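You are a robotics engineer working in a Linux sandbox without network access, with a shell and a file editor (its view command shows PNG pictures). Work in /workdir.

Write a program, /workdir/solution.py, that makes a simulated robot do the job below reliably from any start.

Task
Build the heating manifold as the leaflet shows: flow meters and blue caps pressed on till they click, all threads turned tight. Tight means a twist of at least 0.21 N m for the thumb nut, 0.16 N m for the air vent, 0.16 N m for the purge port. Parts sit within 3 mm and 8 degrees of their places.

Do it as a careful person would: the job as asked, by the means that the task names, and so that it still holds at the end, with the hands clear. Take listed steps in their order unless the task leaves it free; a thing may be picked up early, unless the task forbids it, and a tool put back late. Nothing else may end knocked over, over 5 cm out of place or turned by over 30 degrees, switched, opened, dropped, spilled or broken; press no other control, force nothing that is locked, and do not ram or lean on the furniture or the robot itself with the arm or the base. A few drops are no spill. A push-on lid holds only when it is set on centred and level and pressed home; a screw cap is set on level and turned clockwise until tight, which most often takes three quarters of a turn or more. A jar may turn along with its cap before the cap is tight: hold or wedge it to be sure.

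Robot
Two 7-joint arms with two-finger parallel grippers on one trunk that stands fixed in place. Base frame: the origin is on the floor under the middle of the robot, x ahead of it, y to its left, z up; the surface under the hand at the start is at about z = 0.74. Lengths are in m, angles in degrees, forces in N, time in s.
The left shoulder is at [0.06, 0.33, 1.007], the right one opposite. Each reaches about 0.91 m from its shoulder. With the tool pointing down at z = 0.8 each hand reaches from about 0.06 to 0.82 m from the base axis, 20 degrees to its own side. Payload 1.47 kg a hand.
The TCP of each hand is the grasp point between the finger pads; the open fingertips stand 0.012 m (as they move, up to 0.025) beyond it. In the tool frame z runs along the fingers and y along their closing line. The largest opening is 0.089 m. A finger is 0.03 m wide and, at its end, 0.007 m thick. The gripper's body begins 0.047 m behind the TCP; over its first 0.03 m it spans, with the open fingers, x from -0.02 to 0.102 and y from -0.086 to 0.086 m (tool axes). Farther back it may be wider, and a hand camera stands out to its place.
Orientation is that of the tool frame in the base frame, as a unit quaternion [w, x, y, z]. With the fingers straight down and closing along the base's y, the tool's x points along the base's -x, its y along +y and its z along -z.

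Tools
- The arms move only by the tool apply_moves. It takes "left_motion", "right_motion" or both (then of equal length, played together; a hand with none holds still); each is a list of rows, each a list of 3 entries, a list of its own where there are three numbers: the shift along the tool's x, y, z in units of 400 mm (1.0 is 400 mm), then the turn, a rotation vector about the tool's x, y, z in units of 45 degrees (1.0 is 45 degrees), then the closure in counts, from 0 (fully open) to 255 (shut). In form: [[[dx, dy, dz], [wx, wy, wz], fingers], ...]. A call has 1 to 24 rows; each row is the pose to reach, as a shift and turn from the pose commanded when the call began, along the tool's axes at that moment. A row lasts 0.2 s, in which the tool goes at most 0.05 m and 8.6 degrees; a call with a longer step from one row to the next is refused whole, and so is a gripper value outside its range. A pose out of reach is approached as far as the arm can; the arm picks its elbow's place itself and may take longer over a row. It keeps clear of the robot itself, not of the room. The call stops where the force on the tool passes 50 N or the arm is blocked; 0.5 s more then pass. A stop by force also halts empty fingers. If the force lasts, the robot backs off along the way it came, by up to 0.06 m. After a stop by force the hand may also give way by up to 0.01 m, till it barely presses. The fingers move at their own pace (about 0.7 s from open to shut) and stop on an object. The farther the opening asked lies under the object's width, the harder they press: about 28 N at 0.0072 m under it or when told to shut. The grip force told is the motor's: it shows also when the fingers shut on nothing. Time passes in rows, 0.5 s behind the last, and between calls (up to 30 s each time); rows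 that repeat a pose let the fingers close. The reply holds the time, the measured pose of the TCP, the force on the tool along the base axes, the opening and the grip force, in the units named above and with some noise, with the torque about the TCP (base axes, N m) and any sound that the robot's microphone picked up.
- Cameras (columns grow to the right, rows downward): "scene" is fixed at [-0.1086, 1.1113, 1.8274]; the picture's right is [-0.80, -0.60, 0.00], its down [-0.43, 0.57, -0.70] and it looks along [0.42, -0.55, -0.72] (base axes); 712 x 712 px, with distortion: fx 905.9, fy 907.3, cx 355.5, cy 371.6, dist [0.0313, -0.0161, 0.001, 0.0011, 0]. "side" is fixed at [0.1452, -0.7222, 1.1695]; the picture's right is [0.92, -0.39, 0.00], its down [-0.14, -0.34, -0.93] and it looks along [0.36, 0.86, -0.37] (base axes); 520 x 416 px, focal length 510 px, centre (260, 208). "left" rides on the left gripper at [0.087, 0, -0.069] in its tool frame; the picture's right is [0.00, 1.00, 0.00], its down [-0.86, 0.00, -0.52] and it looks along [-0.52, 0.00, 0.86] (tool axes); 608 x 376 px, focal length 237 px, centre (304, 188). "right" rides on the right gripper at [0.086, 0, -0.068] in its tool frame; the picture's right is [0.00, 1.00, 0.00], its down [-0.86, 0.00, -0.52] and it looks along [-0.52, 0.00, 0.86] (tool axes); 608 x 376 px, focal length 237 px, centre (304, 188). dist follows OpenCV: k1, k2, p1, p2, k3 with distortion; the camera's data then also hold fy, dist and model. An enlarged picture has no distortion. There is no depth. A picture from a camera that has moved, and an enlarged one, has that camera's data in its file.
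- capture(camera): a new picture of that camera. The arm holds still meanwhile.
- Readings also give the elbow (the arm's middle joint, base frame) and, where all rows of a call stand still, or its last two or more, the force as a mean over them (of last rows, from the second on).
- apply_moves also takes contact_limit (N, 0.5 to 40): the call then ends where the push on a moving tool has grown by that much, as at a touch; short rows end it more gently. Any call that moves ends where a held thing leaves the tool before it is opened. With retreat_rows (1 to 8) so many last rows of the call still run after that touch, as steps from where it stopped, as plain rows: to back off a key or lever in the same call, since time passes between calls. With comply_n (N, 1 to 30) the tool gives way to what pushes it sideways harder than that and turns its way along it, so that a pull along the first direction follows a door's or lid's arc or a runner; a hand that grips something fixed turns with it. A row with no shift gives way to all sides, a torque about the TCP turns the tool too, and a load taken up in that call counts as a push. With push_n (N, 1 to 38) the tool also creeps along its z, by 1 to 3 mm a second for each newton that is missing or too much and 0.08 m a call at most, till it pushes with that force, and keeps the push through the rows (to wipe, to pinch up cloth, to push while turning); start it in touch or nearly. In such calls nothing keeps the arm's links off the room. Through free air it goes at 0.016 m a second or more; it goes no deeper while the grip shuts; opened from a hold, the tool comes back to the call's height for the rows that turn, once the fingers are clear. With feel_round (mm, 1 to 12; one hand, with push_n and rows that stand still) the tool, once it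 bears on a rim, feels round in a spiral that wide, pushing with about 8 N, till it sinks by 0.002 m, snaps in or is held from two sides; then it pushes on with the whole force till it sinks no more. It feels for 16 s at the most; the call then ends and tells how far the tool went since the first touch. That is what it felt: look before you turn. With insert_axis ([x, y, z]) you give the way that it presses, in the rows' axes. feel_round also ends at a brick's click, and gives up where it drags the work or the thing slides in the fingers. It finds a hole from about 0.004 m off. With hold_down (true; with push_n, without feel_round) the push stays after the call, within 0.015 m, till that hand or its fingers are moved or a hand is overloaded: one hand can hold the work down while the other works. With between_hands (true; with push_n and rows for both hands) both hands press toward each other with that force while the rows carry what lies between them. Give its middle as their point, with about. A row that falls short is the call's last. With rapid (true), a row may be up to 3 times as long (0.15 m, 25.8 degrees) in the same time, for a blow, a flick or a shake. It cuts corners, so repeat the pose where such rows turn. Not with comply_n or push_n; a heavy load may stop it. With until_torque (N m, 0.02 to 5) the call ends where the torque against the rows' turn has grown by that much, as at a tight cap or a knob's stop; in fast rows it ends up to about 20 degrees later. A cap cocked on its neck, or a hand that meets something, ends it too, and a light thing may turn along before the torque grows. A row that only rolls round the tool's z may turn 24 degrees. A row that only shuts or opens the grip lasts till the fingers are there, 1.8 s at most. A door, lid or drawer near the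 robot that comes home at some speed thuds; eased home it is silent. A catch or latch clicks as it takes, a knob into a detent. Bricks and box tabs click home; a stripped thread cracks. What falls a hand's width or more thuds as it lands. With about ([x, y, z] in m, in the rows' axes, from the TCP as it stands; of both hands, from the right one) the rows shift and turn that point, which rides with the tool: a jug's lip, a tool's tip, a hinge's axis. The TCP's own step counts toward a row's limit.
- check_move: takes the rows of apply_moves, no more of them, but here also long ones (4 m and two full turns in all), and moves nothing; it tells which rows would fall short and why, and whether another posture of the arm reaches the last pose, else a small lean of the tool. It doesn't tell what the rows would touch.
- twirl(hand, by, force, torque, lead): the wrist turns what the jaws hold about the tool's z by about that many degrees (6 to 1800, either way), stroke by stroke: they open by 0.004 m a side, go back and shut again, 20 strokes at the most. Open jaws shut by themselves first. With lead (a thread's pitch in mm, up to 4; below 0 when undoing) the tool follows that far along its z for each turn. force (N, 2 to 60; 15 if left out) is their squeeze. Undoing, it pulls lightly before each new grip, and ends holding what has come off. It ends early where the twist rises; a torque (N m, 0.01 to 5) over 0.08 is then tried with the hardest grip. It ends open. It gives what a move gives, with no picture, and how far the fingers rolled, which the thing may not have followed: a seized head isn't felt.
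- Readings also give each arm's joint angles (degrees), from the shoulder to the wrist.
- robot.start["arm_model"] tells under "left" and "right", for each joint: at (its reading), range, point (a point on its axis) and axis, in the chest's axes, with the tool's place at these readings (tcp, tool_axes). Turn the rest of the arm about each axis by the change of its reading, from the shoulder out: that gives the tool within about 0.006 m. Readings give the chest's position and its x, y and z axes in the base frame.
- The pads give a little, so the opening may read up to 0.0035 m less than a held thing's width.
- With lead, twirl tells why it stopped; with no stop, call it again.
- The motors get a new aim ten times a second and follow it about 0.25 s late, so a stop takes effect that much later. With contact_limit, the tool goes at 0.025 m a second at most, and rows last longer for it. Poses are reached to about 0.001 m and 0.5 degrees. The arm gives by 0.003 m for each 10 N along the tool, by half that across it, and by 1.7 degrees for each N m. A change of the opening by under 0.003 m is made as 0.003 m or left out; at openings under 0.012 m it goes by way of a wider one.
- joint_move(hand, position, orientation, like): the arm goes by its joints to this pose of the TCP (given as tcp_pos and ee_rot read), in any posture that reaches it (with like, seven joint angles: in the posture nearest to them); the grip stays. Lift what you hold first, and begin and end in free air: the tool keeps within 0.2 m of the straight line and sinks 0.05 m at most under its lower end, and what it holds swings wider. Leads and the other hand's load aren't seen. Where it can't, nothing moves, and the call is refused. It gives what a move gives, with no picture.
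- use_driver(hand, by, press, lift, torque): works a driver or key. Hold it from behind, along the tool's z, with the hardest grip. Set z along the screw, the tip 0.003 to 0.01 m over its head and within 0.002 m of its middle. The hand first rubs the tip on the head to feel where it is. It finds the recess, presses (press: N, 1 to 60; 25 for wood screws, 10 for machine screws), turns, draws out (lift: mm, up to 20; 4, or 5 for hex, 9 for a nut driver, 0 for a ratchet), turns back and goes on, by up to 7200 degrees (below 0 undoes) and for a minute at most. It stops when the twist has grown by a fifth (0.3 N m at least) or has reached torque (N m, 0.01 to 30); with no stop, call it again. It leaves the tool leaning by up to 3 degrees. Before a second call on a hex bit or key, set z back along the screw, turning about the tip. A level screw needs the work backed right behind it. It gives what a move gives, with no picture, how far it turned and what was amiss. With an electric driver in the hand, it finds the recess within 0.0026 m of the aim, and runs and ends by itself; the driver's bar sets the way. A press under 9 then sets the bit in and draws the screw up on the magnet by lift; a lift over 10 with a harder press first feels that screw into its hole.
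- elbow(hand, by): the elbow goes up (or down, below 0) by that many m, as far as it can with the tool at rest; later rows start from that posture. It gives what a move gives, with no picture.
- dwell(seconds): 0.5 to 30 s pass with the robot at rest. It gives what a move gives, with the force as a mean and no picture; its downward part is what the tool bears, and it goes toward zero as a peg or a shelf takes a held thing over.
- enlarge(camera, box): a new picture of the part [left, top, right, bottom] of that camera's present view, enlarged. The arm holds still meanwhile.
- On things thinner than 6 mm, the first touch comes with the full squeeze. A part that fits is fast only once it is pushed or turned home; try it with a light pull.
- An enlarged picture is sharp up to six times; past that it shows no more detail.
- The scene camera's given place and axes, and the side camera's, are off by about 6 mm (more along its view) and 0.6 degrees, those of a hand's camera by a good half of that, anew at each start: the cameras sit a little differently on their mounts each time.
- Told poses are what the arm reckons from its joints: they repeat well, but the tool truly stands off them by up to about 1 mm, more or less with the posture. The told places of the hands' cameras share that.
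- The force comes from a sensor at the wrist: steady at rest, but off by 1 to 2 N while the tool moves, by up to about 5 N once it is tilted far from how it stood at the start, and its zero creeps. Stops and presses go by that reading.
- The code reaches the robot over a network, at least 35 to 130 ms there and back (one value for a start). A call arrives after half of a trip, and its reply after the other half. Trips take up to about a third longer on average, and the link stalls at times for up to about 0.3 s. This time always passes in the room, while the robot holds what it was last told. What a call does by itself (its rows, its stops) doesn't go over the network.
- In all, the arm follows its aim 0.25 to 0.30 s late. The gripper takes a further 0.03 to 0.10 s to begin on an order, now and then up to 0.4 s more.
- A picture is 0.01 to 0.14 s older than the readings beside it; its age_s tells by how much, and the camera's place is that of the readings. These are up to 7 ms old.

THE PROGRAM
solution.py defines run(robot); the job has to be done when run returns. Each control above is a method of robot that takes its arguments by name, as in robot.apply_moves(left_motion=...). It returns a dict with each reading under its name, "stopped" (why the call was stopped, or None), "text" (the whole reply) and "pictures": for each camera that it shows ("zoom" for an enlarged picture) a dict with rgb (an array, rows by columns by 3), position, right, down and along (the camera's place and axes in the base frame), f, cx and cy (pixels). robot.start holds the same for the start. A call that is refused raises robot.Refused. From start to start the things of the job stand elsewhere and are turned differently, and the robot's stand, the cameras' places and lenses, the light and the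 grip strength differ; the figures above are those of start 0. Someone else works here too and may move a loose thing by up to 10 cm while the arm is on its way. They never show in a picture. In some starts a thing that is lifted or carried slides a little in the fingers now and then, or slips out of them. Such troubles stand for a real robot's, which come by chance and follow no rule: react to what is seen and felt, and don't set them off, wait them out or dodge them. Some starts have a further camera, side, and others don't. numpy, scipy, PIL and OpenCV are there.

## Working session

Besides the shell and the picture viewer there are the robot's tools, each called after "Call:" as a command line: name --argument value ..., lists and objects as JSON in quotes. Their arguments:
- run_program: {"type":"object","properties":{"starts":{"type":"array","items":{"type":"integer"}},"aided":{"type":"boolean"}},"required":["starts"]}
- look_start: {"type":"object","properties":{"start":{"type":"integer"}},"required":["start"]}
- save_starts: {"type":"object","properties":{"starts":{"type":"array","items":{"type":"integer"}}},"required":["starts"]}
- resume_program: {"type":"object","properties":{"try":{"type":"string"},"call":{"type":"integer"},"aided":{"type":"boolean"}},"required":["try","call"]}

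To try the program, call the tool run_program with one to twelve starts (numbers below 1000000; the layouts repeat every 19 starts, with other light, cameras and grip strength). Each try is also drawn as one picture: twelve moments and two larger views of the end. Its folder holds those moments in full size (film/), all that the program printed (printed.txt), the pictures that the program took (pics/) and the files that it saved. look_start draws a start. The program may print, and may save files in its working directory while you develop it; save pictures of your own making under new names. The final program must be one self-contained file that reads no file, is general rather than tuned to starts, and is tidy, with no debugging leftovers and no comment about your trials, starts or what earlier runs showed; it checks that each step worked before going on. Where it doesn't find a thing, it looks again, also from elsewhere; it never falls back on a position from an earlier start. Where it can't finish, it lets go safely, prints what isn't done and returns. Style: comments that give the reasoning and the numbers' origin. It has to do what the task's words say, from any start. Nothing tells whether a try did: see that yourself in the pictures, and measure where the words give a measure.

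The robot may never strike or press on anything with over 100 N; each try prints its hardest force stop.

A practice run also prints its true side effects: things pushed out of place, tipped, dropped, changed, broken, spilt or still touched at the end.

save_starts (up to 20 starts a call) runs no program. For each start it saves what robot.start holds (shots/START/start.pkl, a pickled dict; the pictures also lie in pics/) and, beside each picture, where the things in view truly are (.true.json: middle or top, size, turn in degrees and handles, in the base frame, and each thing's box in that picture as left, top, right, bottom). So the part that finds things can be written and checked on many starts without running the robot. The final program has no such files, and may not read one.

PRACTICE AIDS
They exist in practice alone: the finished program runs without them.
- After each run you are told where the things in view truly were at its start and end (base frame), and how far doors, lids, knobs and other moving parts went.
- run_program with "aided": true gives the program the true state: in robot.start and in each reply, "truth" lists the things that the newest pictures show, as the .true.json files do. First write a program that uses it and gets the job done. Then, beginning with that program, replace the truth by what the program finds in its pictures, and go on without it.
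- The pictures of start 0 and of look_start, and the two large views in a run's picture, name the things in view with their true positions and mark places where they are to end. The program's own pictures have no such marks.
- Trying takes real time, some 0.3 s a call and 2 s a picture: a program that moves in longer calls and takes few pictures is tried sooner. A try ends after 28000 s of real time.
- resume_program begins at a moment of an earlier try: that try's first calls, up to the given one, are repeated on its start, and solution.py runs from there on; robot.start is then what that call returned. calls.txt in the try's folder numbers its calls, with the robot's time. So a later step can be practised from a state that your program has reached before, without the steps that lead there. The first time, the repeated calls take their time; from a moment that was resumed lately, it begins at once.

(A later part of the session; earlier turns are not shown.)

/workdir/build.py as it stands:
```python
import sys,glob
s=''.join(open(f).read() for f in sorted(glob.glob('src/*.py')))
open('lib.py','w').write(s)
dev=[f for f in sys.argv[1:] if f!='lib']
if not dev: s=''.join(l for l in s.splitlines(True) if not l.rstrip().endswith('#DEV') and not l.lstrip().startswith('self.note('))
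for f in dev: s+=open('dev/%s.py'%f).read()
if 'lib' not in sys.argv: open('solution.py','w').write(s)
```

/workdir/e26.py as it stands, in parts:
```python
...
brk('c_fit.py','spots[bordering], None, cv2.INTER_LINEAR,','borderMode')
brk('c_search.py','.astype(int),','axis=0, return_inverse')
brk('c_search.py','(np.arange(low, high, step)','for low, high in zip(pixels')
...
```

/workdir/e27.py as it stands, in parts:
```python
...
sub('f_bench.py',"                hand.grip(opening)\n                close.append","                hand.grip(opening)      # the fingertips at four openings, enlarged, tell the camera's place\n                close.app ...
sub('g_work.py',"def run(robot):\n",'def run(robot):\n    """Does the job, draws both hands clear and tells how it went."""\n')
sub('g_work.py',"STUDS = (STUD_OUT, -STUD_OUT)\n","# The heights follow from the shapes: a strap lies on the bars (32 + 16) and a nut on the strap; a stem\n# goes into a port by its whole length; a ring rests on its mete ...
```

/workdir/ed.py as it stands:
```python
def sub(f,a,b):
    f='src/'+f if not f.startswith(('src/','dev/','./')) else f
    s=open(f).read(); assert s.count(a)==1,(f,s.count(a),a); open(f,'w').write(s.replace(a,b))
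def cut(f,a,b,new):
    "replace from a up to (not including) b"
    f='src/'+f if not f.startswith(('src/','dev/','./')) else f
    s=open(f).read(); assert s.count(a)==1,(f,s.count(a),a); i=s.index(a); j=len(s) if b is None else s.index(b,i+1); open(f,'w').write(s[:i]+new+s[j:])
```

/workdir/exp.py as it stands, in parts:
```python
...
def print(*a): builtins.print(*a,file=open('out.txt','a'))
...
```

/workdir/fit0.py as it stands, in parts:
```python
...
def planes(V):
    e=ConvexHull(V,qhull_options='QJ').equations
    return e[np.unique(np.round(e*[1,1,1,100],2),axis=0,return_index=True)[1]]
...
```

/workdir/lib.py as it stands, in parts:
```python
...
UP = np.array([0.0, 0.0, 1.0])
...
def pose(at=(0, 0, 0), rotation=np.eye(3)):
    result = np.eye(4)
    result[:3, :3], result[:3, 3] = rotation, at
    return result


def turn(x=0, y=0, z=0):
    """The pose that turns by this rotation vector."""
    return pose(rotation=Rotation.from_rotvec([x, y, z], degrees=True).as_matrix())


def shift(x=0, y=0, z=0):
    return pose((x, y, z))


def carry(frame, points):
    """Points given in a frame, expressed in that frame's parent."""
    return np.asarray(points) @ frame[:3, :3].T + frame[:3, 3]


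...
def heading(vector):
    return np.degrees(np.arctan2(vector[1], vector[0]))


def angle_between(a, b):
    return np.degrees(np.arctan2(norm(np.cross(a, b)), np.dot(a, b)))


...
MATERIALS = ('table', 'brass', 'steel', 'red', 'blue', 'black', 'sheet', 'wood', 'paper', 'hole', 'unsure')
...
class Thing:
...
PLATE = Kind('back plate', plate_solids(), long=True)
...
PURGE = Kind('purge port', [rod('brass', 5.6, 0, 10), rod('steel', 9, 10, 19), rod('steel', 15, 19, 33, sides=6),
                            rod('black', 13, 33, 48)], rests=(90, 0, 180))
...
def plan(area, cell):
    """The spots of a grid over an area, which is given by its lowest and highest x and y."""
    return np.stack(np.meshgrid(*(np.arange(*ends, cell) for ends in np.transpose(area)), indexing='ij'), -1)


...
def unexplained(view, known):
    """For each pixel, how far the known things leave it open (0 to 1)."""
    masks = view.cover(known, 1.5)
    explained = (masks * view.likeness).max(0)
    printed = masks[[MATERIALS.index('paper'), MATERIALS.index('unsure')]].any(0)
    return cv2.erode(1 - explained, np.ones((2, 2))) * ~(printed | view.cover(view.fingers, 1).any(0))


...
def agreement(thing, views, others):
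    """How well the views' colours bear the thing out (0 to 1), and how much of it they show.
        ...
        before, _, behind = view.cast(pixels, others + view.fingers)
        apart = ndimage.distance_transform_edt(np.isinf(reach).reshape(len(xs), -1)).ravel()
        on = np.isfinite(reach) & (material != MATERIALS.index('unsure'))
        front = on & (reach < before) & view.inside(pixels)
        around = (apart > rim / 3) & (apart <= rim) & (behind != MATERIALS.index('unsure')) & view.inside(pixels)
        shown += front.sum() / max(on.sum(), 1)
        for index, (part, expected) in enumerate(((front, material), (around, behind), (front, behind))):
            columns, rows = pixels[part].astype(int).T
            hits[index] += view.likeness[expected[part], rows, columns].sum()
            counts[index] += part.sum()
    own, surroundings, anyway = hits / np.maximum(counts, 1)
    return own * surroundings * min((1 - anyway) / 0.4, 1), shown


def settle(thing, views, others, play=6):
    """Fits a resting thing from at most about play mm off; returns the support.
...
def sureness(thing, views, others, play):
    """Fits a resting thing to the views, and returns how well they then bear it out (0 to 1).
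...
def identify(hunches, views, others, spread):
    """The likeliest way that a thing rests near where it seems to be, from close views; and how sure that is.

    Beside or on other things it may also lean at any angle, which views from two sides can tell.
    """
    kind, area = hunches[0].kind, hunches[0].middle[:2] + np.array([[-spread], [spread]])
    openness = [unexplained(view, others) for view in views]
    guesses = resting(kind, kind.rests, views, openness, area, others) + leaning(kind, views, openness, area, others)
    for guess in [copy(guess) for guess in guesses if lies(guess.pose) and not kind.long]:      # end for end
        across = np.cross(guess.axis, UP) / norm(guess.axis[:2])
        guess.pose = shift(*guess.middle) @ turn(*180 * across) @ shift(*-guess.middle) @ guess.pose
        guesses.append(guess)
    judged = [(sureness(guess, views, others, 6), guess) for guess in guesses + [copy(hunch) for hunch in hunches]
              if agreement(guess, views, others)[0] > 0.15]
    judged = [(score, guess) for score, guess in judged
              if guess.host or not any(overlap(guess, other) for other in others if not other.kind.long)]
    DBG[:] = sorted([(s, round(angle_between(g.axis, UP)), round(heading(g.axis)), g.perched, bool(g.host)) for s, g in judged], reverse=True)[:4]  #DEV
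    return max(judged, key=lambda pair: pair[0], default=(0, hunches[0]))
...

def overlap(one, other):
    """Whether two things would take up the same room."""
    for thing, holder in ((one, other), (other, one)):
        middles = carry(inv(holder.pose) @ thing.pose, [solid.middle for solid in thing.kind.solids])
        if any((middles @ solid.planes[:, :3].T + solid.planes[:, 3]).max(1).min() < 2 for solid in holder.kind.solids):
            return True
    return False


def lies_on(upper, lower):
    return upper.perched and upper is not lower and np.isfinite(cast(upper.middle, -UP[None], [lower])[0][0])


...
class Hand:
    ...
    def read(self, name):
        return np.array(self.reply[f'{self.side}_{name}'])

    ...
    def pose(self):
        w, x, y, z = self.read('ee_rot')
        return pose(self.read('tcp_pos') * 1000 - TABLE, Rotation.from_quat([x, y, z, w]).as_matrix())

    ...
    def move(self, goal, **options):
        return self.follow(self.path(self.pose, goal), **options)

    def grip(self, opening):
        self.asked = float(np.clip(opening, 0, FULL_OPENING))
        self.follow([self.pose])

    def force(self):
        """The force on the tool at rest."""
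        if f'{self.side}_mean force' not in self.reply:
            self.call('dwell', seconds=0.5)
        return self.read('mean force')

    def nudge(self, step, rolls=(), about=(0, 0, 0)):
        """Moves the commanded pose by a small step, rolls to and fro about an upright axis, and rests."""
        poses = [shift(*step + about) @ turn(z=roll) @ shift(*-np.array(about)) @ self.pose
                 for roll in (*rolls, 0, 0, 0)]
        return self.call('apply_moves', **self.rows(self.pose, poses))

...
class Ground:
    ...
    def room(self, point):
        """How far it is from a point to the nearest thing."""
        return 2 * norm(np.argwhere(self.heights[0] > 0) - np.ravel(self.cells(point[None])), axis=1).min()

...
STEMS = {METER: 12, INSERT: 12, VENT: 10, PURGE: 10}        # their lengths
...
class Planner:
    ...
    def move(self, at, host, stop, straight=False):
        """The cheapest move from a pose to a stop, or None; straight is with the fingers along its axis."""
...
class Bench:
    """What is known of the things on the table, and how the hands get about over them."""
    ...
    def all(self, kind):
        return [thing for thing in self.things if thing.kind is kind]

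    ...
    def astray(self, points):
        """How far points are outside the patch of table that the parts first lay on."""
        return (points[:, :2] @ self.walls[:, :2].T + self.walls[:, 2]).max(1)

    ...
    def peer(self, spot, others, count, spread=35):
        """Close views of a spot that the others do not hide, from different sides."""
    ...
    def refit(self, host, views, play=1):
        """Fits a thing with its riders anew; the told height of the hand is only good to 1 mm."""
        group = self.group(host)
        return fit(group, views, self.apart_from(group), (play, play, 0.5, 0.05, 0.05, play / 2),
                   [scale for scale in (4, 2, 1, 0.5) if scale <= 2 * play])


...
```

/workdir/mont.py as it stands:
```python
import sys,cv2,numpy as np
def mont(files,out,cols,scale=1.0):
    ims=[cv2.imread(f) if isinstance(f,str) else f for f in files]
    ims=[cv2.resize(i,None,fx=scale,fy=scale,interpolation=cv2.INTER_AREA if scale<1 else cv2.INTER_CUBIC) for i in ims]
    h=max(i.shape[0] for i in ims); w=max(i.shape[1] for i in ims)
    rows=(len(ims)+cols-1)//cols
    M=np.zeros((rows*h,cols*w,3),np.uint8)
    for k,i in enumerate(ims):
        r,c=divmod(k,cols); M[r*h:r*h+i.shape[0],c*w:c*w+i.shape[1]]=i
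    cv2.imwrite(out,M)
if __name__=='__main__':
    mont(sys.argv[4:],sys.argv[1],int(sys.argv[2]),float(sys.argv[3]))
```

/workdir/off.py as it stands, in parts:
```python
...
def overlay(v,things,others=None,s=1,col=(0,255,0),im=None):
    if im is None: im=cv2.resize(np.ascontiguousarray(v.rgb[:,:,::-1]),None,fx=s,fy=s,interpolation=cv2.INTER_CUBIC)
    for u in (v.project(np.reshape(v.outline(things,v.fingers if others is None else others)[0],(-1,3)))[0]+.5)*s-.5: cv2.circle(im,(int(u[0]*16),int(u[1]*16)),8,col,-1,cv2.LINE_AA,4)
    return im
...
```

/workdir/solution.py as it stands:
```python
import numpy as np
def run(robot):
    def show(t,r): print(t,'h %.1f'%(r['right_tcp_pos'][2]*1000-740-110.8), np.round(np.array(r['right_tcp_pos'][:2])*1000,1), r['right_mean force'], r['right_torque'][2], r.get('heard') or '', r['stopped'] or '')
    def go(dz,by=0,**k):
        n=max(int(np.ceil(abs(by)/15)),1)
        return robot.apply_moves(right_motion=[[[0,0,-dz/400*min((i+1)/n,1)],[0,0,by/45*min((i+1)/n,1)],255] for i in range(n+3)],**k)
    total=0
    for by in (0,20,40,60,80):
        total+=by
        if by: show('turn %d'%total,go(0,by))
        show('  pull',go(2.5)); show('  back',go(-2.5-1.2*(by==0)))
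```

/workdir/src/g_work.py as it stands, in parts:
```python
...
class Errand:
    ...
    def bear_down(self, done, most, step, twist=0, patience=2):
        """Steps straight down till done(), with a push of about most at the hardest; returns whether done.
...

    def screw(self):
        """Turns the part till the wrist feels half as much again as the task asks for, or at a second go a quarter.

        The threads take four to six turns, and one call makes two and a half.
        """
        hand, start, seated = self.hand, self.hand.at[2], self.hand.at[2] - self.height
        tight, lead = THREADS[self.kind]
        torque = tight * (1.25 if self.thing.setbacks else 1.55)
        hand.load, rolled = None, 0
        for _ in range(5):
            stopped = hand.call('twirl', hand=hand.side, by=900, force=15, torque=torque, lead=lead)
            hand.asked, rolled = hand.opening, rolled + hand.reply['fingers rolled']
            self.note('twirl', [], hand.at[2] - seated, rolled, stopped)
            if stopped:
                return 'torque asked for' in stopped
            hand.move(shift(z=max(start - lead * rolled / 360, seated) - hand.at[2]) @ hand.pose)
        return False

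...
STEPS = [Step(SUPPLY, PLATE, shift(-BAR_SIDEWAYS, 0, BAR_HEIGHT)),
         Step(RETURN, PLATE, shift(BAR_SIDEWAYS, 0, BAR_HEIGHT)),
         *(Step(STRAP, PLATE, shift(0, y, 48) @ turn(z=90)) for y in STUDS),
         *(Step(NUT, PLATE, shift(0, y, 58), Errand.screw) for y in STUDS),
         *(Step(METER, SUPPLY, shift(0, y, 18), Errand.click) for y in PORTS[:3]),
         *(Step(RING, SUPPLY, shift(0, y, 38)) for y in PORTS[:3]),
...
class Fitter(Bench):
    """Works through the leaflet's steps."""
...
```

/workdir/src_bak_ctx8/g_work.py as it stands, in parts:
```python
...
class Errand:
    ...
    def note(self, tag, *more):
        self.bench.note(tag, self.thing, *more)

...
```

```bash
cd /workdir && cat src/c_fit.py; sed -n 1,164p src/b_shapes.py
```

```text
# ------------------------------------------------------------------ pictures

# How each material shows, measured against the table's colour in the same picture: the mean and
# spread of log(red / green), log(blue / green) and log brightness.  Metal has shade and glare.
COLOURS = (
    ('table', (-0.005, 0.005, 0.0), (0.014, 0.022, 0.11)),
    ('table', (0.005, -0.005, -0.3), (0.016, 0.028, 0.17)),
    ('wood', (0.095, -0.05, 0.0), (0.028, 0.04, 0.13)),
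    ('wood', (0.16, -0.16, -0.5), (0.035, 0.05, 0.3)),
    ('brass', (0.2, -0.62, -0.6), (0.055, 0.18, 0.25)),
    ('brass', (0.07, -0.39, -0.12), (0.06, 0.15, 0.2)),
    ('brass', (-0.1, 0.02, 0.27), (0.035, 0.15, 0.11)),
    ('steel', (-0.115, 0.25, 0.28), (0.027, 0.04, 0.12)),
    ('steel', (-0.08, 0.18, -0.2), (0.035, 0.055, 0.3)),
    ('sheet', (-0.105, 0.245, -0.52), (0.018, 0.028, 0.16)),
    ('red', (0.75, 0.05, -1.0), (0.25, 0.1, 0.35)),
    ('blue', (-0.39, 0.72, -0.72), (0.14, 0.13, 0.33)),
    ('black', (-0.06, 0.17, -1.15), (0.045, 0.08, 0.35)),
    ('hole', (0.13, -0.25, -0.9), (0.11, 0.28, 0.43)),
    ('paper', (-0.085, 0.18, 0.09), (0.035, 0.04, 0.26)))
CLIPPED = 240


def tint(colours):
    logs = np.log(np.asarray(colours, np.float32) + 10)     # the 10 calms the grain of dark pixels
    return np.stack([logs[..., 0] - logs[..., 1], logs[..., 2] - logs[..., 1], logs[..., 1]], -1)


def like_table(colours, red, blue):
    """Whether colours could be the table's, which has these two tints, and how bright it then is.

    A bright camera clips the table's red and even its green, so its blue tells the brightness.
    """
    expected = np.minimum((colours[..., 2:] + 10) * np.exp([red - blue, -blue, 0]) - 10, 255)
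    return norm((tint(expected) - tint(colours))[..., :2], axis=-1) < 0.03, np.log(colours[..., 2] + 10) - blue


def table_tint(views):
    """The table's colour in a camera's pictures: the one that explains most of what is in front of the robot."""
    spots = plan([(250, -300), (650, 700)], 10)
    colours = np.vstack([look_down(view, [view.image], spots, 0)[0].reshape(-1, 3) for view in views])
    colours = colours[colours.min(1) > 0]
    best = max(grid(np.arange(-0.05, 0.35, 0.015), np.arange(-0.5, -0.05, 0.015)),
               key=lambda tints: like_table(colours, *tints)[0].sum())
    for _ in range(3):
        table, brightness = like_table(colours, *best)
        unclipped = table & (brightness <= max(np.log(CLIPPED + 10) - best[0], np.percentile(brightness[table], 3)))
        best = np.median(tint(colours[unclipped])[:, :2], 0)
    return np.r_[best, np.median(brightness[table])]


class View:
    """A picture from a hand's camera, with how the hand stood."""

    def __init__(self, picture, hand):
        self.image = cv2.GaussianBlur(np.asarray(picture['rgb'], np.float32), (0, 0), 0.9)
        self.size = np.array(self.image.shape[1::-1])
        self.focal = picture['f']
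        self.centre = np.array([picture['cx'], picture['cy']]) - 0.5    # told from the pixel's corner
        self.hand, self.tool, self.opening = hand, hand.pose, hand.opening

    @property
    def camera(self):
        return self.tool @ self.hand.mount

    @property
    def fingers(self):
        return fingers(self.tool, self.opening)

    def project(self, points):
        """Pixels and depths of points."""
        local = carry(inv(self.camera), points)
        depth = np.maximum(local[..., 2], 1.0)
        return local[..., :2] / depth[..., None] * self.focal + self.centre, depth

    def inside(self, pixels, margin=0):
        return ((pixels >= margin) & (pixels <= self.size - 1 - margin)).all(-1)

    def cover(self, things, margin=0):
        """For each material, the pixels that solids of it cover, hidden or not."""
        masks = np.zeros((len(MATERIALS), *self.image.shape[:2]), np.uint8)
        for thing in things:
            for solid in thing.kind.solids:
                pixels, depth = self.project(carry(thing.pose, solid.corners))
                if depth.min() > 5:
                    hull = cv2.convexHull(pixels.astype(np.int32))
                    cv2.fillConvexPoly(masks[solid.material], hull, 1)
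                    cv2.polylines(masks[solid.material], [hull], True, 1,
                                  int(2 * margin * self.focal / depth.mean()) + 1)
        return masks

    @cached_property
    def likeness(self):
        """For each material, whether each pixel could show it (0 to 1): within 20 to 1 of the likeliest."""
        tints, clipped = tint(self.image) - np.float32(self.hand.table_tint), self.image > CLIPPED
        table, brightness = like_table(self.image[::4, ::4], *self.hand.table_tint[:2])
        brightness -= self.hand.table_tint[2]
        table &= ~clipped[::4, ::4, 2] & (brightness < 0.35)
        if table.mean() > 0.05:
            tints[..., 2] -= np.median(brightness[table])       # each picture is exposed anew
        logs = np.full((len(MATERIALS), *tints.shape[:2]), -99, np.float32)
        for material, mean, spread in COLOURS:
            gaps, weights = tints - np.float32(mean), np.float32(spread) ** -2
            # A clipped channel is truly brighter than it shows: by as much as suits the material best.
            greener = (gaps[..., 1] * weights[1] - gaps[..., 2] * weights[2]) / weights[1:].sum()
            greener = np.maximum(np.maximum(greener, -gaps[..., 2] * clipped[..., 2]), 0) * clipped[..., 1]
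            gaps += greener[..., None] * np.float32([-1, -1, 1])
            gaps[..., :2] *= (gaps[..., :2] > 0) | ~clipped[..., ::2]
            index = MATERIALS.index(material)
            logs[index] = np.maximum(logs[index], -6.5 * np.log1p(gaps ** 2 @ weights / 10)
                                     - ~clipped @ np.log(np.float32(spread)))
        likeness = 1 / (1 + np.exp(np.minimum(logs.max(0) - logs - 3, 30)))
        hole, paper = MATERIALS.index('hole'), MATERIALS.index('paper')
        likeness[hole] = np.maximum(likeness[hole], 0.5)                        # it may show what is under it
        likeness[paper] = np.maximum(likeness[paper], 0.5 * (1 - likeness[0]))  # it is printed in all colours
        return likeness

    def cast(self, pixels, things):
        camera = self.camera
        rays = np.c_[(pixels - self.centre) / self.focal, np.ones(len(pixels))] @ camera[:3, :3].T
        return cast(camera[:3, 3], rays, things)

    def outline(self, things, others):
        """Points along the things' visible edges between materials, their normals in the picture,
        and which of them border on the table."""
        points, normals, owners = [], [], []
        for thing in things:
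            for solid in thing.kind.solids:
                if MATERIALS[solid.material] == 'unsure':
                    continue
                corners = carry(thing.pose, solid.corners)
                pixels, depth = self.project(corners)
                if depth.min() < 20 or (pixels.max(0) < 0).any() or (pixels.min(0) > self.size).any():
                    continue
                hull = cv2.convexHull(pixels.astype(np.float32), returnPoints=False)[:, 0]
                after = np.roll(hull, -1)
                sides = pixels[after] - pixels[hull]
                lengths = norm(sides, axis=1) + 1e-9
                ends = np.cumsum(lengths)
                marks = np.arange(1, ends[-1], np.clip(ends[-1] / 40, 2, 6))
                side = np.searchsorted(ends, marks)
                left = ((ends[side] - marks) / lengths[side])[:, None]
                points.append(corners[hull[side]] * left + corners[after[side]] * (1 - left))
                normals.append((sides[:, ::-1] * [1, -1] / lengths[:, None])[side])
                owners += [solid] * len(marks)
        if not owners:
            return [], [], []
        points, normals, owners = np.vstack(points), np.vstack(normals), np.array(owners)
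        pixels, depth = self.project(points)
        keep = self.inside(pixels, 4)
        points, normals, owners, pixels, depth = (a[keep] for a in (points, normals, owners, pixels, depth))
        _, struck, within = self.cast(pixels - 0.7 * normals, things + others)
        behind, _, without = self.cast(pixels + 1.5 * normals, things + others)
        keep = ((struck == owners) & (behind > depth - 0.7) & (within != without)
                & (without != MATERIALS.index('unsure')))
        return points[keep], normals[keep], without[keep] == 0

    def edges(self, pixels, normals, bordering, width):
        """Offsets along each normal, and how much of an edge lies at each (0 to 1).

        A change of colour counts more than one of brightness, which shadows also make.
        Where the table should begin, a line without its colour behind it is likely print.
        """
        offsets = np.arange(-width - 2, width + 2.01, 0.5)
        spots = (pixels[:, None] + offsets[:, None] * normals[:, None]).astype(np.float32)
        colours = cv2.remap(self.image, spots, None, cv2.INTER_CUBIC, borderMode=cv2.BORDER_REPLICATE)
        change, hue = colours[:, 2:] - colours[:, :-2], colours[:, 1:-1] + 10
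        brighter = (change * hue).sum(2) / norm(hue, axis=2)
        step = np.sqrt(brighter ** 2 + 6 * np.maximum((change ** 2).sum(2) - brighter ** 2, 0))
        before, here, after = step[:, :-2], step[:, 1:-1], step[:, 2:]
        peak = (here >= before) & (here > after)
        between = 0.25 * (before - after) / np.where(peak, before - 2 * here + after, np.inf)
        strength = peak * here ** 2 / (here ** 2 + 10 ** 2)
        if self.hand.table_tint is not None and bordering.any():
            table = cv2.remap(self.likeness[0], spots[bordering], None, cv2.INTER_LINEAR,
                              borderMode=cv2.BORDER_REPLICATE)
            strength[bordering] *= 0.2 + 0.8 * ndimage.maximum_filter1d(table, 9, origin=-4)[:, 2:-2]
        return offsets[2:-2] + between, strength


def align(sights, frame, freedom, scales, worth):
    """The rigid motion that lays outlines best on the pictures' edges.

    sights(motion) lists, for each picture, (view, the moved things, things that may hide them).
    The motion is about frame's origin; freedom is how far it likely goes along and about
    frame's axes.  Each outline point is drawn to the edges within a scale (mm) of it, from
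    coarse to fine.  The points of one picture err alike, so together they count as only
    worth points.  Also returns the share of the outline that found an edge.
    """
    stiffness = 1 / (np.array(freedom, float) ** 2 + 1e-8)
    total, support = np.zeros(6), 0.0
    motion = np.eye(4)
    for scale in scales:
        found = []
        for view, things, others in sights(motion):
            points, normals, bordering = view.outline(things, others)
            if len(points) < 5:
                continue
            pixels, depth = view.project(points)
            density = view.focal / depth
            blur = np.maximum(scale * density, 0.7)
            offsets, strength = view.edges(pixels, normals, bordering, np.ceil(min(2.5 * blur.max(), 80)))
            slope = -((pixels - view.centre) * normals).sum(1) / view.focal
            push = (np.c_[normals, slope] * density[:, None]) @ view.camera[:3, :3].T @ frame[:3, :3]
            arm = carry(inv(frame), points) - total[:3]
            found.append((np.c_[push, np.radians(np.cross(arm, push))], offsets, strength, blur,
                          np.maximum(0.3 * density, 0.7) * np.sqrt(max(len(points) / worth, 1))))
        if not found:
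            return motion, 0.0
        step = np.zeros(6)
        for _ in range(12):
            matrix, pull, trusts = np.diag(stiffness), -stiffness * total, []
            for rates, offsets, strength, blur, noise in found:
                weights = strength * np.exp(-0.5 * ((offsets - (rates @ step)[:, None]) / blur[:, None]) ** 2)
                sums = weights.sum(1)
                trusts.append(sums / (sums + 0.15))
                weighted = rates * (trusts[-1] / noise ** 2)[:, None]
                matrix = matrix + weighted.T @ rates
                pull = pull + weighted.T @ ((weights * offsets).sum(1) / (sums + 1e-9))
            step = np.linalg.solve(matrix, pull)
        total, support = total + step, np.concatenate(trusts).mean()
        motion = frame @ shift(*total[:3]) @ turn(*total[3:]) @ inv(frame)
    return motion, support


def fit(things, views, others, freedom, scales, frame=None):
    """Moves the things, as one body, to where the views show them; returns the support."""
    def sights(motion):
        moved = [Thing(thing.kind, motion @ thing.pose) for thing in things]
        return [(view, moved, list(others) + view.fingers) for view in views]

    motion, support = align(sights, shift(*things[0].middle) if frame is None else frame, freedom, scales, 15)
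    for thing in things:
        thing.pose = motion @ thing.pose
    return support


def calibrate(hand, views):
    """Corrects the camera's place on the hand so that the fingers stand where they show.

    It is told to within a few mm and some tenths of a degree (task text).
    """
    for view in views:
        view.tool = np.eye(4)

    def sights(motion):
        return [(view, [Thing(FINGER, motion @ finger.pose) for finger in view.fingers], []) for view in views]

    motion, support = align(sights, hand.mount, (3, 3, 4, 0.3, 0.3, 0.3), (4, 3, 2, 1, 0.5, 0.3), np.inf)
    # Seen from four sides, a part shows that the fingers alone give a camera that is 0.75 mm
    # too near the tool's axis and is pitched 0.1 degrees short.
    hand.mount = shift(0.75, 0, 25) @ turn(y=0.1) @ shift(z=-25) @ inv(motion) @ hand.mount
    return support


# -------------------------------------------------------------------- shapes
# Every thing is a few convex solids.  Their sizes were measured in close pictures.

MATERIALS = ('table', 'brass', 'steel', 'red', 'blue', 'black', 'sheet', 'wood', 'paper', 'hole', 'unsure')


class Solid:
    def __init__(self, material, corners):
        self.material, self.corners = MATERIALS.index(material), np.array(corners, float)
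        planes = ConvexHull(self.corners).equations
        self.planes = planes[np.unique(planes.round(3), axis=0, return_index=True)[1]]
        self.middle = (self.corners.min(0) + self.corners.max(0)) / 2
        self.radius = norm(self.corners - self.middle, axis=1).max()


def box(material, xs, ys, zs, at=np.eye(4)):
    return Solid(material, carry(at, [(x, y, z) for x in xs for y in ys for z in zs]))


def lathe(material, *profile, sides=24, at=np.eye(4)):
    """A solid of revolution from (radius, height) pairs; with six sides, a flat faces x."""
    angles = (np.arange(sides) + 0.5) * 2 * np.pi / sides
    return Solid(material, carry(at, [(r * np.cos(a), r * np.sin(a), z) for r, z in profile for a in angles]))


def rod(material, radius, low, high, **options):
    return lathe(material, (radius, low), (radius, high), **options)


def hole(radius, height, at=np.eye(4)):
    """A hole shows as a dark disc on the face that it opens in."""
    return rod('hole', radius, height - 0.05, height + 0.05, at=at)


def cast(origin, rays, things):
    """For each ray: how far along it the first solid is, which one that is, and its material."""
    reach = np.full(len(rays), np.inf)
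    struck, material = np.full(len(rays), None), np.zeros(len(rays), int)
    squares = (rays ** 2).sum(1)
    for thing in things:
        into = inv(thing.pose)
        start, local = carry(into, origin), rays @ into[:3, :3].T
        for solid in thing.kind.solids:
            gap = solid.middle - start
            near = np.flatnonzero(gap @ gap - (local @ gap) ** 2 / squares < solid.radius ** 2)
            if not len(near):
                continue
            rate = local[near] @ solid.planes[:, :3].T + 1e-12
            meet = -(solid.planes[:, :3] @ start + solid.planes[:, 3]) / rate
            enter = np.where(rate < 0, meet, -np.inf).max(1)
            first = (enter > 0) & (enter < np.where(rate > 0, meet, np.inf).min(1)) & (enter < reach[near])
            near = near[first]
            reach[near], struck[near], material[near] = enter[first], solid, solid.material
    return reach, struck, material


def grid(xs, ys):
    return np.stack(np.meshgrid(xs, ys, indexing='ij'), -1).reshape(-1, 2)


class Kind:
    """What all things of one name share.

    Round parts have their foot at the origin and their axis along z; long ones lie along y.
    rests gives the ways that it can rest on the table as turns about y, the usual one first.
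    """

    def __init__(self, name, solids, count=1, long=False, rests=(0,)):
        self.name, self.solids, self.count, self.long = name, solids, count, long
        self.corners = np.vstack([solid.corners for solid in solids])
        self.low, self.high = self.corners.min(0), self.corners.max(0)
        self.middle = np.array([0, 0, (self.low[2] + self.high[2]) / 2])
        self.radius = norm(self.corners - self.middle, axis=1).max()
        self.rolls, self.rests = rests, [self.tipped(angle) for angle in rests]

    def tipped(self, roll, pitch=0, height=0):
        """The pose with the middle over the origin, turned about y and x, and the lowest point at a height."""
        turned = turn(x=pitch) @ turn(y=roll) @ shift(*-self.middle)
        return shift(z=height - carry(turned, self.corners)[:, 2].min()) @ turned


def lies(at):
    """Whether a thing at this pose is on its side."""
    return abs(at[2, 2]) < 0.7


class Thing:
    def __init__(self, kind, at):
        self.kind, self.pose = kind, at
        self.perched = False        # it happens to rest or lean on another thing
        self.host = None            # the thing that it was put in or on
        self.step = None            # the step of the leaflet that it has completed
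        self.doubts = 0             # how often it was not there when a hand came for it
        self.moves = 0              # how often it has been put down on its way
        self.setbacks = 0           # how often it has been at its seat without going home

    @property
    def middle(self):
        return carry(self.pose, self.kind.middle)

    @property
    def axis(self):
        return self.pose[:3, 2]

    @property
    def corners(self):
        return carry(self.pose, self.kind.corners)

    def surface(self, spacing, side=UP):
        """Points of its upper or lower surface in a square grid, with their materials."""
        low, high = self.corners.min(0), self.corners.max(0)
        spots = grid(*(np.arange(low[i] + (high[i] - low[i]) % spacing / 2, high[i], spacing) for i in (0, 1)))
        eye = self.middle + side * 1e5
        rays = np.c_[spots, np.zeros(len(spots))] - eye
        reach, _, material = cast(eye, rays, [self])
        seen = np.isfinite(reach)
        return eye + rays[seen] * reach[seen, None], material[seen]


PORTS = (80, 30, -20, -78)      # along a bar from its middle, from the coloured end on
PORT_TOP = 30                   # over the bar's axis
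BAR_SIDEWAYS, BAR_HEIGHT, STUD_OUT, STUD_TOP = 42.3, 32, 122.7, 74      # on the plate
BLOCK_HOLES, BLOCK_TOP = (-90, -30, 30, 90), 18.5


def bar_solids(colour, outward):
    """A square tube with labels, a hexagon at each end, a coloured plug, four ports on top and three outlets."""
    along = turn(x=-90) @ turn(z=90)
    solids = [Solid('steel', [(x * s, y, z * t) for x, z in ((16, 13.5), (15.3, 15.3), (13.5, 16))
                              for y in (-133, 133) for s in (-1, 1) for t in (-1, 1)]),
              box(colour, (-16.3, 16.3), (-107, 107), (-11, 11)),
              rod('brass', 20.8, 133, 147, sides=6, at=along), rod('brass', 20.8, -147, -133, sides=6, at=along),
              lathe(colour, (15, 147), (15, 164), (13, 166), at=along)]
    for y in PORTS:
        solids += [rod('brass', 14.8, 16, 20, at=shift(y=y)), rod('brass', 10.3, 20, PORT_TOP, at=shift(y=y)),
                   hole(7.1, PORT_TOP, shift(y=y))]
    for y in PORTS[:3]:
        outlet = shift(y=y) @ turn(y=90 * outward)
        solids += [rod('brass', 9.3, 16, 23, sides=6, at=outlet), rod(colour, 8, 23, 35, at=outlet)]
    return solids


def plate_solids():
    """A sheet with a rail at each end, which bears a stud and two pairs of clips."""
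    solids = [box('sheet', (-75, 75), (-150, 150), (0, 4.5))]
    for end in (shift(y=STUD_OUT), shift(y=-STUD_OUT)):
        solids += [box('steel', (-70, 70), (-10, 10), (4.5, 16), end), rod('steel', 3.8, 16, STUD_TOP, at=end)]
        solids += [box(colour, (side * inner, side * (inner + 5.9)), (-9, 9), (16, 33), end)
                   for colour, side in (('red', -1), ('blue', 1)) for inner in (18.8, 60)]
    return solids


BAR_RESTS = (0, 70, -70, 100, -100, 135, -135, 180)     # on its foot, on an edge and the hexagons, on ports or outlets
PLATE = Kind('back plate', plate_solids(), long=True)
BLOCK = Kind('wooden block', [box('wood', (-25, 25), (-120, 120), (0, BLOCK_TOP))]
             + [hole(6.9, BLOCK_TOP, shift(y=y)) for y in BLOCK_HOLES], 2, long=True)
LEAFLET = Kind('leaflet', [box('paper', (0, 2), (-210, 210), (0, 297), turn(y=30)),
                           box('unsure', (6, 230), (-210, 210), (0, 2))], long=True)
SUPPLY = Kind('supply bar', bar_solids('red', -1), long=True, rests=BAR_RESTS)
RETURN = Kind('return bar', bar_solids('blue', 1), long=True, rests=BAR_RESTS)
STRAP = Kind('clamp strap', [box('steel', (-10, 10), (-60, 60), (0, 10)), hole(5.5, 10), hole(5.5, 0)],
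             2, long=True, rests=(0, 90))
```

```bash
cd /workdir && cat > e28.py <<'E'
from ed import *
sub('g_work.py','''    def screw(self):
        """Turns the part till the wrist feels half as much again as the task asks for, or at a second go a quarter.

        The threads take four to six turns, and one call makes two and a half.
        """
        hand, start''','''    def holds(self):
        """Whether the part stays down under a pull of 3 N; the hand then comes back to where it was."""
        low, steps = self.height, 0
        while steps < 8 and self.height < low + 1.2 and (self.hand.force() - self.free_force)[2] > -3:
            self.hand.nudge(1.5 * UP)
            steps += 1
        held = self.height < low + 1.2
        self.note('holds', [], steps, low, self.height, self.hand.force() - self.free_force)
        self.hand.nudge(-1.5 * UP)
        return held

    def start_thread(self):
        """Turns the part back and then forward under a light push, till its thread has caught.

        Till then it only stands 4 mm deep in its port, and may topple when the fingers open for a new stroke.
        """
        for _ in range(3):
            self.bear_down(lambda: False, 4, 1.5, patience=0)
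            self.hand.nudge(-1.5 * UP, 8 * np.r_[1:7, 6:0:-1], self.thing.middle)
            if self.holds():
                return True
        return False

    def screw(self):
        """Turns the part till the wrist feels half as much again as the task asks for, or at a second go a quarter.

        The threads take four to six turns, and one call makes two and a half.
        """
        if self.kind in STEMS and self.height > self.rest - 3 and not self.start_thread():
            return False
        hand, start''')
E
python3 e28.py
cat > dev/midway.py <<'E'


# ---- development: takes up 049_start121 after call 746 with the beliefs that it had then
_survey0=Bench.survey
def _survey(self):
    h=self.hands[1]; h.grip(41); h.move(shift(z=120)@h.pose)
    plate=Thing(PLATE,shift(414,234)@turn(z=-4)); self.things=[plate]
    for s in STEPS[:-1]:
        host=self.all(s.host)[0]; t=Thing(s.kind,host.pose@s.seat); t.host=host; t.step=s; self.things.append(t)
    purge=self.things.pop(); purge.step=None
    self.area=None
    review,self.review=self.review,lambda:None
    _find=globals()['find']; globals()['find']=lambda kinds,*a:_find([k for k in kinds if k is not PURGE],*a)
    for t in self.things: t.dbg=1
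    _survey0(self); self.review=review; globals()['find']=_find
    self.walls=ConvexHull([(230,190),(276,666),(474,674),(670,481),(620,0),(380,-258)]).equations
    spots=plan(self.area,50).reshape(-1,2); self.spots=sorted(spots[self.astray(spots)<0],key=lambda s:norm(s-(420,150)))
    for y in (-100,100): 
        v=self.peer(carry(plate.pose,(0,y,50)),self.things,2,60); say('refit',self.refit(plate,v,3),plate.pose[:3,3],heading(plate.pose[:3,0]))
    purge.pose=purge.host.pose@STEPS[-2].seat; self.things.append(purge); purge.setbacks=1
Bench.survey=_survey
_adv=Fitter.advance; _A=[0]
def _adv2(self,step):
    _A[0]+=1
    if _A[0]>LIMIT: raise SystemExit
    _adv(self,step)
Fitter.advance=_adv2
LIMIT=3
_run1=run
def run(robot):
    try: _run1(robot)
    except SystemExit: pass
E
python3 build.py trace midway && python3 -c "import ast;ast.parse(open('/workdir/solution.py').read())"; cat ed.py
```

```text
def sub(f,a,b):
    f='src/'+f if not f.startswith(('src/','dev/','./')) else f
    s=open(f).read(); assert s.count(a)==1,(f,s.count(a),a); open(f,'w').write(s.replace(a,b))
def cut(f,a,b,new):
    "replace from a up to (not including) b"
    f='src/'+f if not f.startswith(('src/','dev/','./')) else f
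    s=open(f).read(); assert s.count(a)==1,(f,s.count(a),a); i=s.index(a); j=len(s) if b is None else s.index(b,i+1); open(f,'w').write(s[:i]+new+s[j:])
```

Call:
resume_program --try "049_start121" --call 746

```text
start 121: the program ran to its end; ended at 1934 s after 192 calls; force stops 0; side effects: none; picture: runs/055_start121/film.png
truly, at the start (base frame, m): back plate middle [0.414, 0.234, 0.777], turned -94.0 degrees; supply bar middle [0.401, 0.473, 0.764], turned 0.0 degrees; return bar middle [0.426, 0.002, 0.764], turned -1.0 degrees; clamp strap middle [0.251, 0.351, 0.745], turned -170.0 degrees; clamp strap middle [0.228, 0.188, 0.745], turned -179.0 degrees; lock ring middle [0.276, 0.666, 0.746], turned 150.0 degrees; valve insert middle [0.376, -0.162, 0.754], turned -113.0 degrees; lock ring middle [0.67, 0.481, 0.746], turned 179.0 degrees; valve insert middle [0.281, 0.136, 0.754], turned 137.0 degrees; lock ring middle [0.551, 0.558, 0.746], turned 47.0 degrees; valve insert middle [0.574, 0.154, 0.754], turned 37.0 degrees; thumb nut middle [0.551, 0.243, 0.747], turned 167.0 degrees; thumb nut middle [0.579, 0.327, 0.747], turned -43.0 degrees; flow meter middle [0.337, 0.42, 0.749], turned 146.0 degrees; valve cap middle [0.38, -0.258, 0.756], turned -84.0 degrees; flow meter middle [0.474, 0.674, 0.749], turned 130.0 degrees
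truly, at the end (base frame, m): back plate middle [0.414, 0.234, 0.777], turned -94.0 degrees; supply bar middle [0.364, 0.247, 0.778], turned -94.0 degrees; return bar middle [0.464, 0.24, 0.778], turned -94.0 degrees; clamp strap middle [0.405, 0.112, 0.793], turned -94.0 degrees; clamp strap middle [0.423, 0.356, 0.793], turned -94.0 degrees; lock ring middle [0.376, 0.317, 0.816], turned 87.0 degrees; lock ring middle [0.371, 0.218, 0.816], turned 39.0 degrees; lock ring middle [0.374, 0.267, 0.816], turned -34.0 degrees; thumb nut middle [0.422, 0.356, 0.805], turned 166.0 degrees; thumb nut middle [0.405, 0.112, 0.805], turned -78.0 degrees; flow meter middle [0.374, 0.267, 0.819], turned 56.0 degrees; valve cap middle [0.458, 0.261, 0.809], turned -47.0 degrees; flow meter middle [0.377, 0.317, 0.819], turned -5.0 degrees; valve cap middle [0.462, 0.311, 0.809], turned 37.0 degrees; flow meter middle [0.37, 0.217, 0.819], turned 101.0 degrees; valve cap middle [0.455, 0.211, 0.809], turned 62.0 degrees
Looking again: the purge port is not where it was.
Looking again: the purge port is not where it was.
Looking again: the purge port is not where it was.
```

```bash
cd /workdir && cut -c1-260 runs/055_start121/out.txt
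```

```text
48 survey  n001 n010
48 found  23 0.39
55 refit 0.75 [414.1 233.8   1. ] -3.95
63 refit 0.79 [414.4 233.6   1.4] -4.01
63 plan port left [451.2 152.8  77.4] 4.01 return bar [451.2 152.8] [0, 0] 26.00
69 look port n011 0.14 (0.25 1.00) [ 0.2  2.6 -0. ]
72 TROUBLE  the purge port is not where it was
97 review  n012 n019
97 group plate 0.47 [-1.7  1.1 -1.4]
97 gone 
97 found port [401.6 152.7  30.6] 178.52 0.31
104 examine port n020 n021 [440.9 176.   35.2] (0.29 40 175 True False) (0.28 46 166 True False) (0.28 31 -169 True False) (0.27 33 172 True False)
104 plan port right [440.9 176.   35.2] 4.86 None [ 380. -240.] [0, 0] 44.88
108 look port n022 0.23 (0.49 0.74) [-1.1 -2.7  1.7]
111 TROUBLE  the purge port is not where it was
140 review  n023 n030
140 group plate 0.46 [-1.5  1.5 -1.4]
140 gone 
140 found port [401.3 153.   30.8] 178.49 0.30
147 examine port n031 n032 [441.3 175.8  34.8] (0.31 42 174 True False) (0.30 38 178 True False) (0.29 64 166 True False) (0.28 21 -157 True False)
147 plan port left [441.3 175.8  34.8] 4.08 None [280. 460.] [0, 0] 45.68
153 look port n033 0.01 (0.04 0.70) [2.9 2.7 2.1]
156 TROUBLE  the purge port is not where it was
182 review  n034 n041
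182 group plate 0.44 [-2.   1.1 -1.4]
182 gone 
182 found port [401.9 152.6  29.6] 178.89 0.28
189 examine port n042 n043 [437.9 181.1  30.8] (0.30 26 -177 True False) (0.30 41 167 True False) (0.27 46 -180 True False) (0.27 64 -159 True False)
```

```bash
cd /workdir && cat > t60.py <<'E'
from off import *
run='055_start121'
(a,K,t,d),(b,_,_,_)=note(run,20),note(run,21)
others=[k for k in K if k is not t]
g=Thing(PURGE,shift(401.6,152.7,4.5+1)@PURGE.rests[2]); 
for perched in (False,True):
    h=copy(g); h.perched=perched
    print(agreement(h,[a,b],others), sureness(h,[a,b],others,6), h.middle, angle_between(h.axis,UP), agreement(h,[a,b],others), settle(copy(h),[a,b],others,2), agreement(h,[a],others),agreement(h,[b],others))
ims=[overlay(v,[h],others+v.fingers) for v in (a,b)]+[overlay(v,[t],others+v.fingers) for v in (a,b)]
pal=np.array([(120,200,220),(0,160,255),(255,255,255),(0,0,255),(255,0,0),(0,0,0),(110,110,110),(60,120,200),(200,255,200),(0,60,0),(255,0,255)],np.uint8)
for v in (a,b):
    L=v.likeness; ims.append((np.stack([L[MATERIALS.index('steel')],L[MATERIALS.index('black')],L[MATERIALS.index('brass')]],-1)*255).astype(np.uint8))
cv2.imwrite('v/a.png',np.vstack([np.hstack(ims[i:i+2]) for i in (0,2,4)]))
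E
python3 t60.py
```

```text
(np.float64(0.33653920574996044), np.float64(1.6147707700101317)) 0.256633014412076 [402.52 150.82  29.5 ] 179.99999997728048 (np.float64(0.332336431481327), np.float64(1.593107815108314)) 0.7734629949011763 (np.float64(0.1643324024227734), np.float64(0.9959514170040485)) (np.float64(0.6033683358388198), np.float64(0.5971563981042654))
(np.float64(0.33653920574996044), np.float64(1.6147707700101317)) 0.2625997542657073 [403.11 151.51  32.12] 179.46233637919818 (np.float64(0.35669585795335407), np.float64(1.6452223273415325)) 0.820827928643544 (np.float64(0.18639872376120736), np.float64(1.0)) (np.float64(0.645749809717843), np.float64(0.6452223273415326))
```

View /workdir/v/a.png

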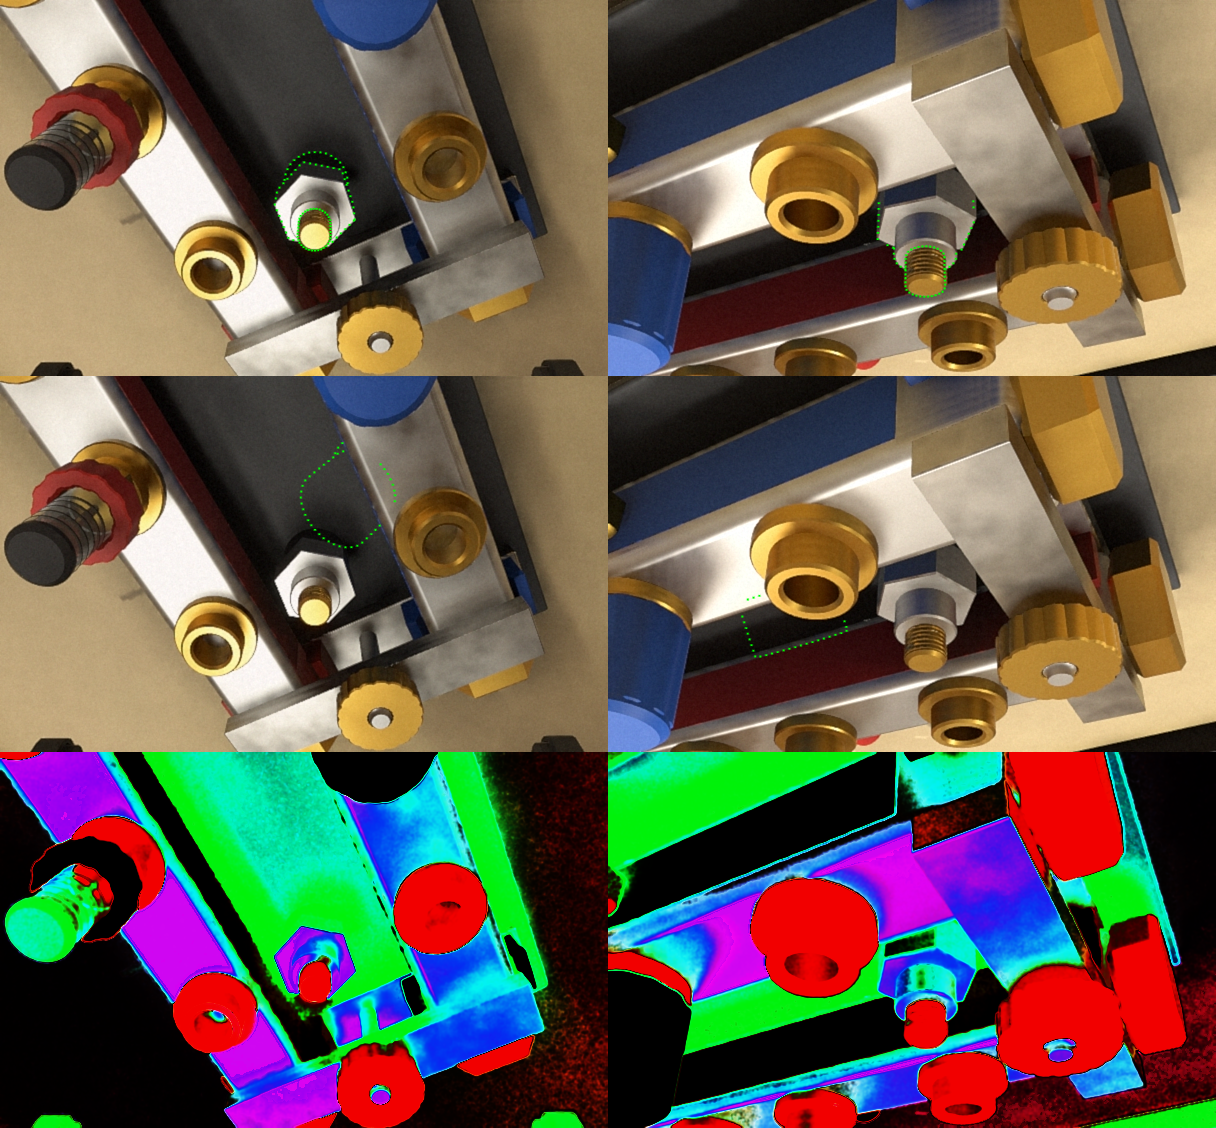

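```bash
cd /workdir && cp lib.py lib_old.py && cat > e29.py <<'E'
from ed import *
sub('c_fit.py','''    def cast(self, pixels, things):
        camera''','''    @cached_property
    def backdrop(self):
        """The same for what a thing is seen against: in the shade between the bars, the grey sheet looks black."""
        likeness, sheet = self.likeness.copy(), MATERIALS.index('sheet')
        likeness[sheet] = np.maximum(likeness[sheet], likeness[MATERIALS.index('black')])
        return likeness

    def cast(self, pixels, things):
        camera''')
sub('c_search.py','explained = (masks * view.likeness).max(0)','explained = (masks * view.backdrop).max(0)')
sub('c_search.py','''            hits[index] += view.likeness[expected[part], rows, columns].sum()''',
'''            hits[index] += (view.backdrop if index else view.likeness)[expected[part], rows, columns].sum()''')
sub('c_search.py','''    judged = [(score, guess) for score, guess in judged
              if guess.host or not any(overlap(guess, other) for other in others if not other.kind.long)]
''','''    judged = [(score, guess) for score, guess in judged if guess.host or not any(
        within([guess.middle], other) if other.kind.long else overlap(guess, other) for other in others)]
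''')
cut('c_search.py','def overlap(one, other):','def lies_on','''def within(points, thing):
    """Whether any of the points is inside a thing, or less than 2 mm from it."""
    points = carry(inv(thing.pose), points)
    return any((points @ solid.planes[:, :3].T + solid.planes[:, 3]).max(1).min() < 2 for solid in thing.kind.solids)


def overlap(one, other):
    """Whether two things would take up the same room."""
    return any(within(carry(thing.pose, [solid.middle for solid in thing.kind.solids]), holder)
               for thing, holder in ((one, other), (other, one)))


''')
E
python3 e29.py; python3 t60.py; nproc; grep -c ' examine .* n[0-9]* n[0-9]' runs/0[345]*/out.txt | grep -v ':0'
```

```text
(np.float64(0.5848588541254629), np.float64(1.6147707700101317)) 0.4800806540882318 [402.52 150.82  29.5 ] 179.99999997728048 (np.float64(0.6216982322730987), np.float64(1.593107815108314)) 0.7734629949011763 (np.float64(0.6013587840001369), np.float64(0.9959514170040485)) (np.float64(0.6485623750723606), np.float64(0.5971563981042654))
(np.float64(0.5848588541254629), np.float64(1.6147707700101317)) 0.46847194386590973 [403.11 151.51  32.12] 179.46233637919818 (np.float64(0.6363372365354414), np.float64(1.6452223273415325)) 0.820827928643544 (np.float64(0.607803356407695), np.float64(1.0)) (np.float64(0.6839734234648291), np.float64(0.6452223273415326))
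2
runs/033_start1/out.txt:4
runs/033_start28/out.txt:1
runs/033_start42/out.txt:8
runs/033_start43/out.txt:19
runs/034_start1/out.txt:13
runs/034_start2003/out.txt:9
runs/034_start2010/out.txt:12
runs/034_start2028/out.txt:18
runs/035_start2003/out.txt:15
runs/035_start2011/out.txt:1
runs/038_start2003/out.txt:27
runs/039_start2003/out.txt:6
runs/040_start2011/out.txt:10
runs/041_start2011/out.txt:12
runs/043_start100/out.txt:244
runs/043_start101/out.txt:1
runs/043_start102/out.txt:3
runs/043_start103/out.txt:1
runs/043_start104/out.txt:2
runs/043_start105/out.txt:1
runs/043_start106/out.txt:1
runs/043_start107/out.txt:2
runs/043_start109/out.txt:5
runs/043_start110/out.txt:3
runs/048_start100/out.txt:1
runs/048_start3056/out.txt:5
runs/055_start121/out.txt:3
```

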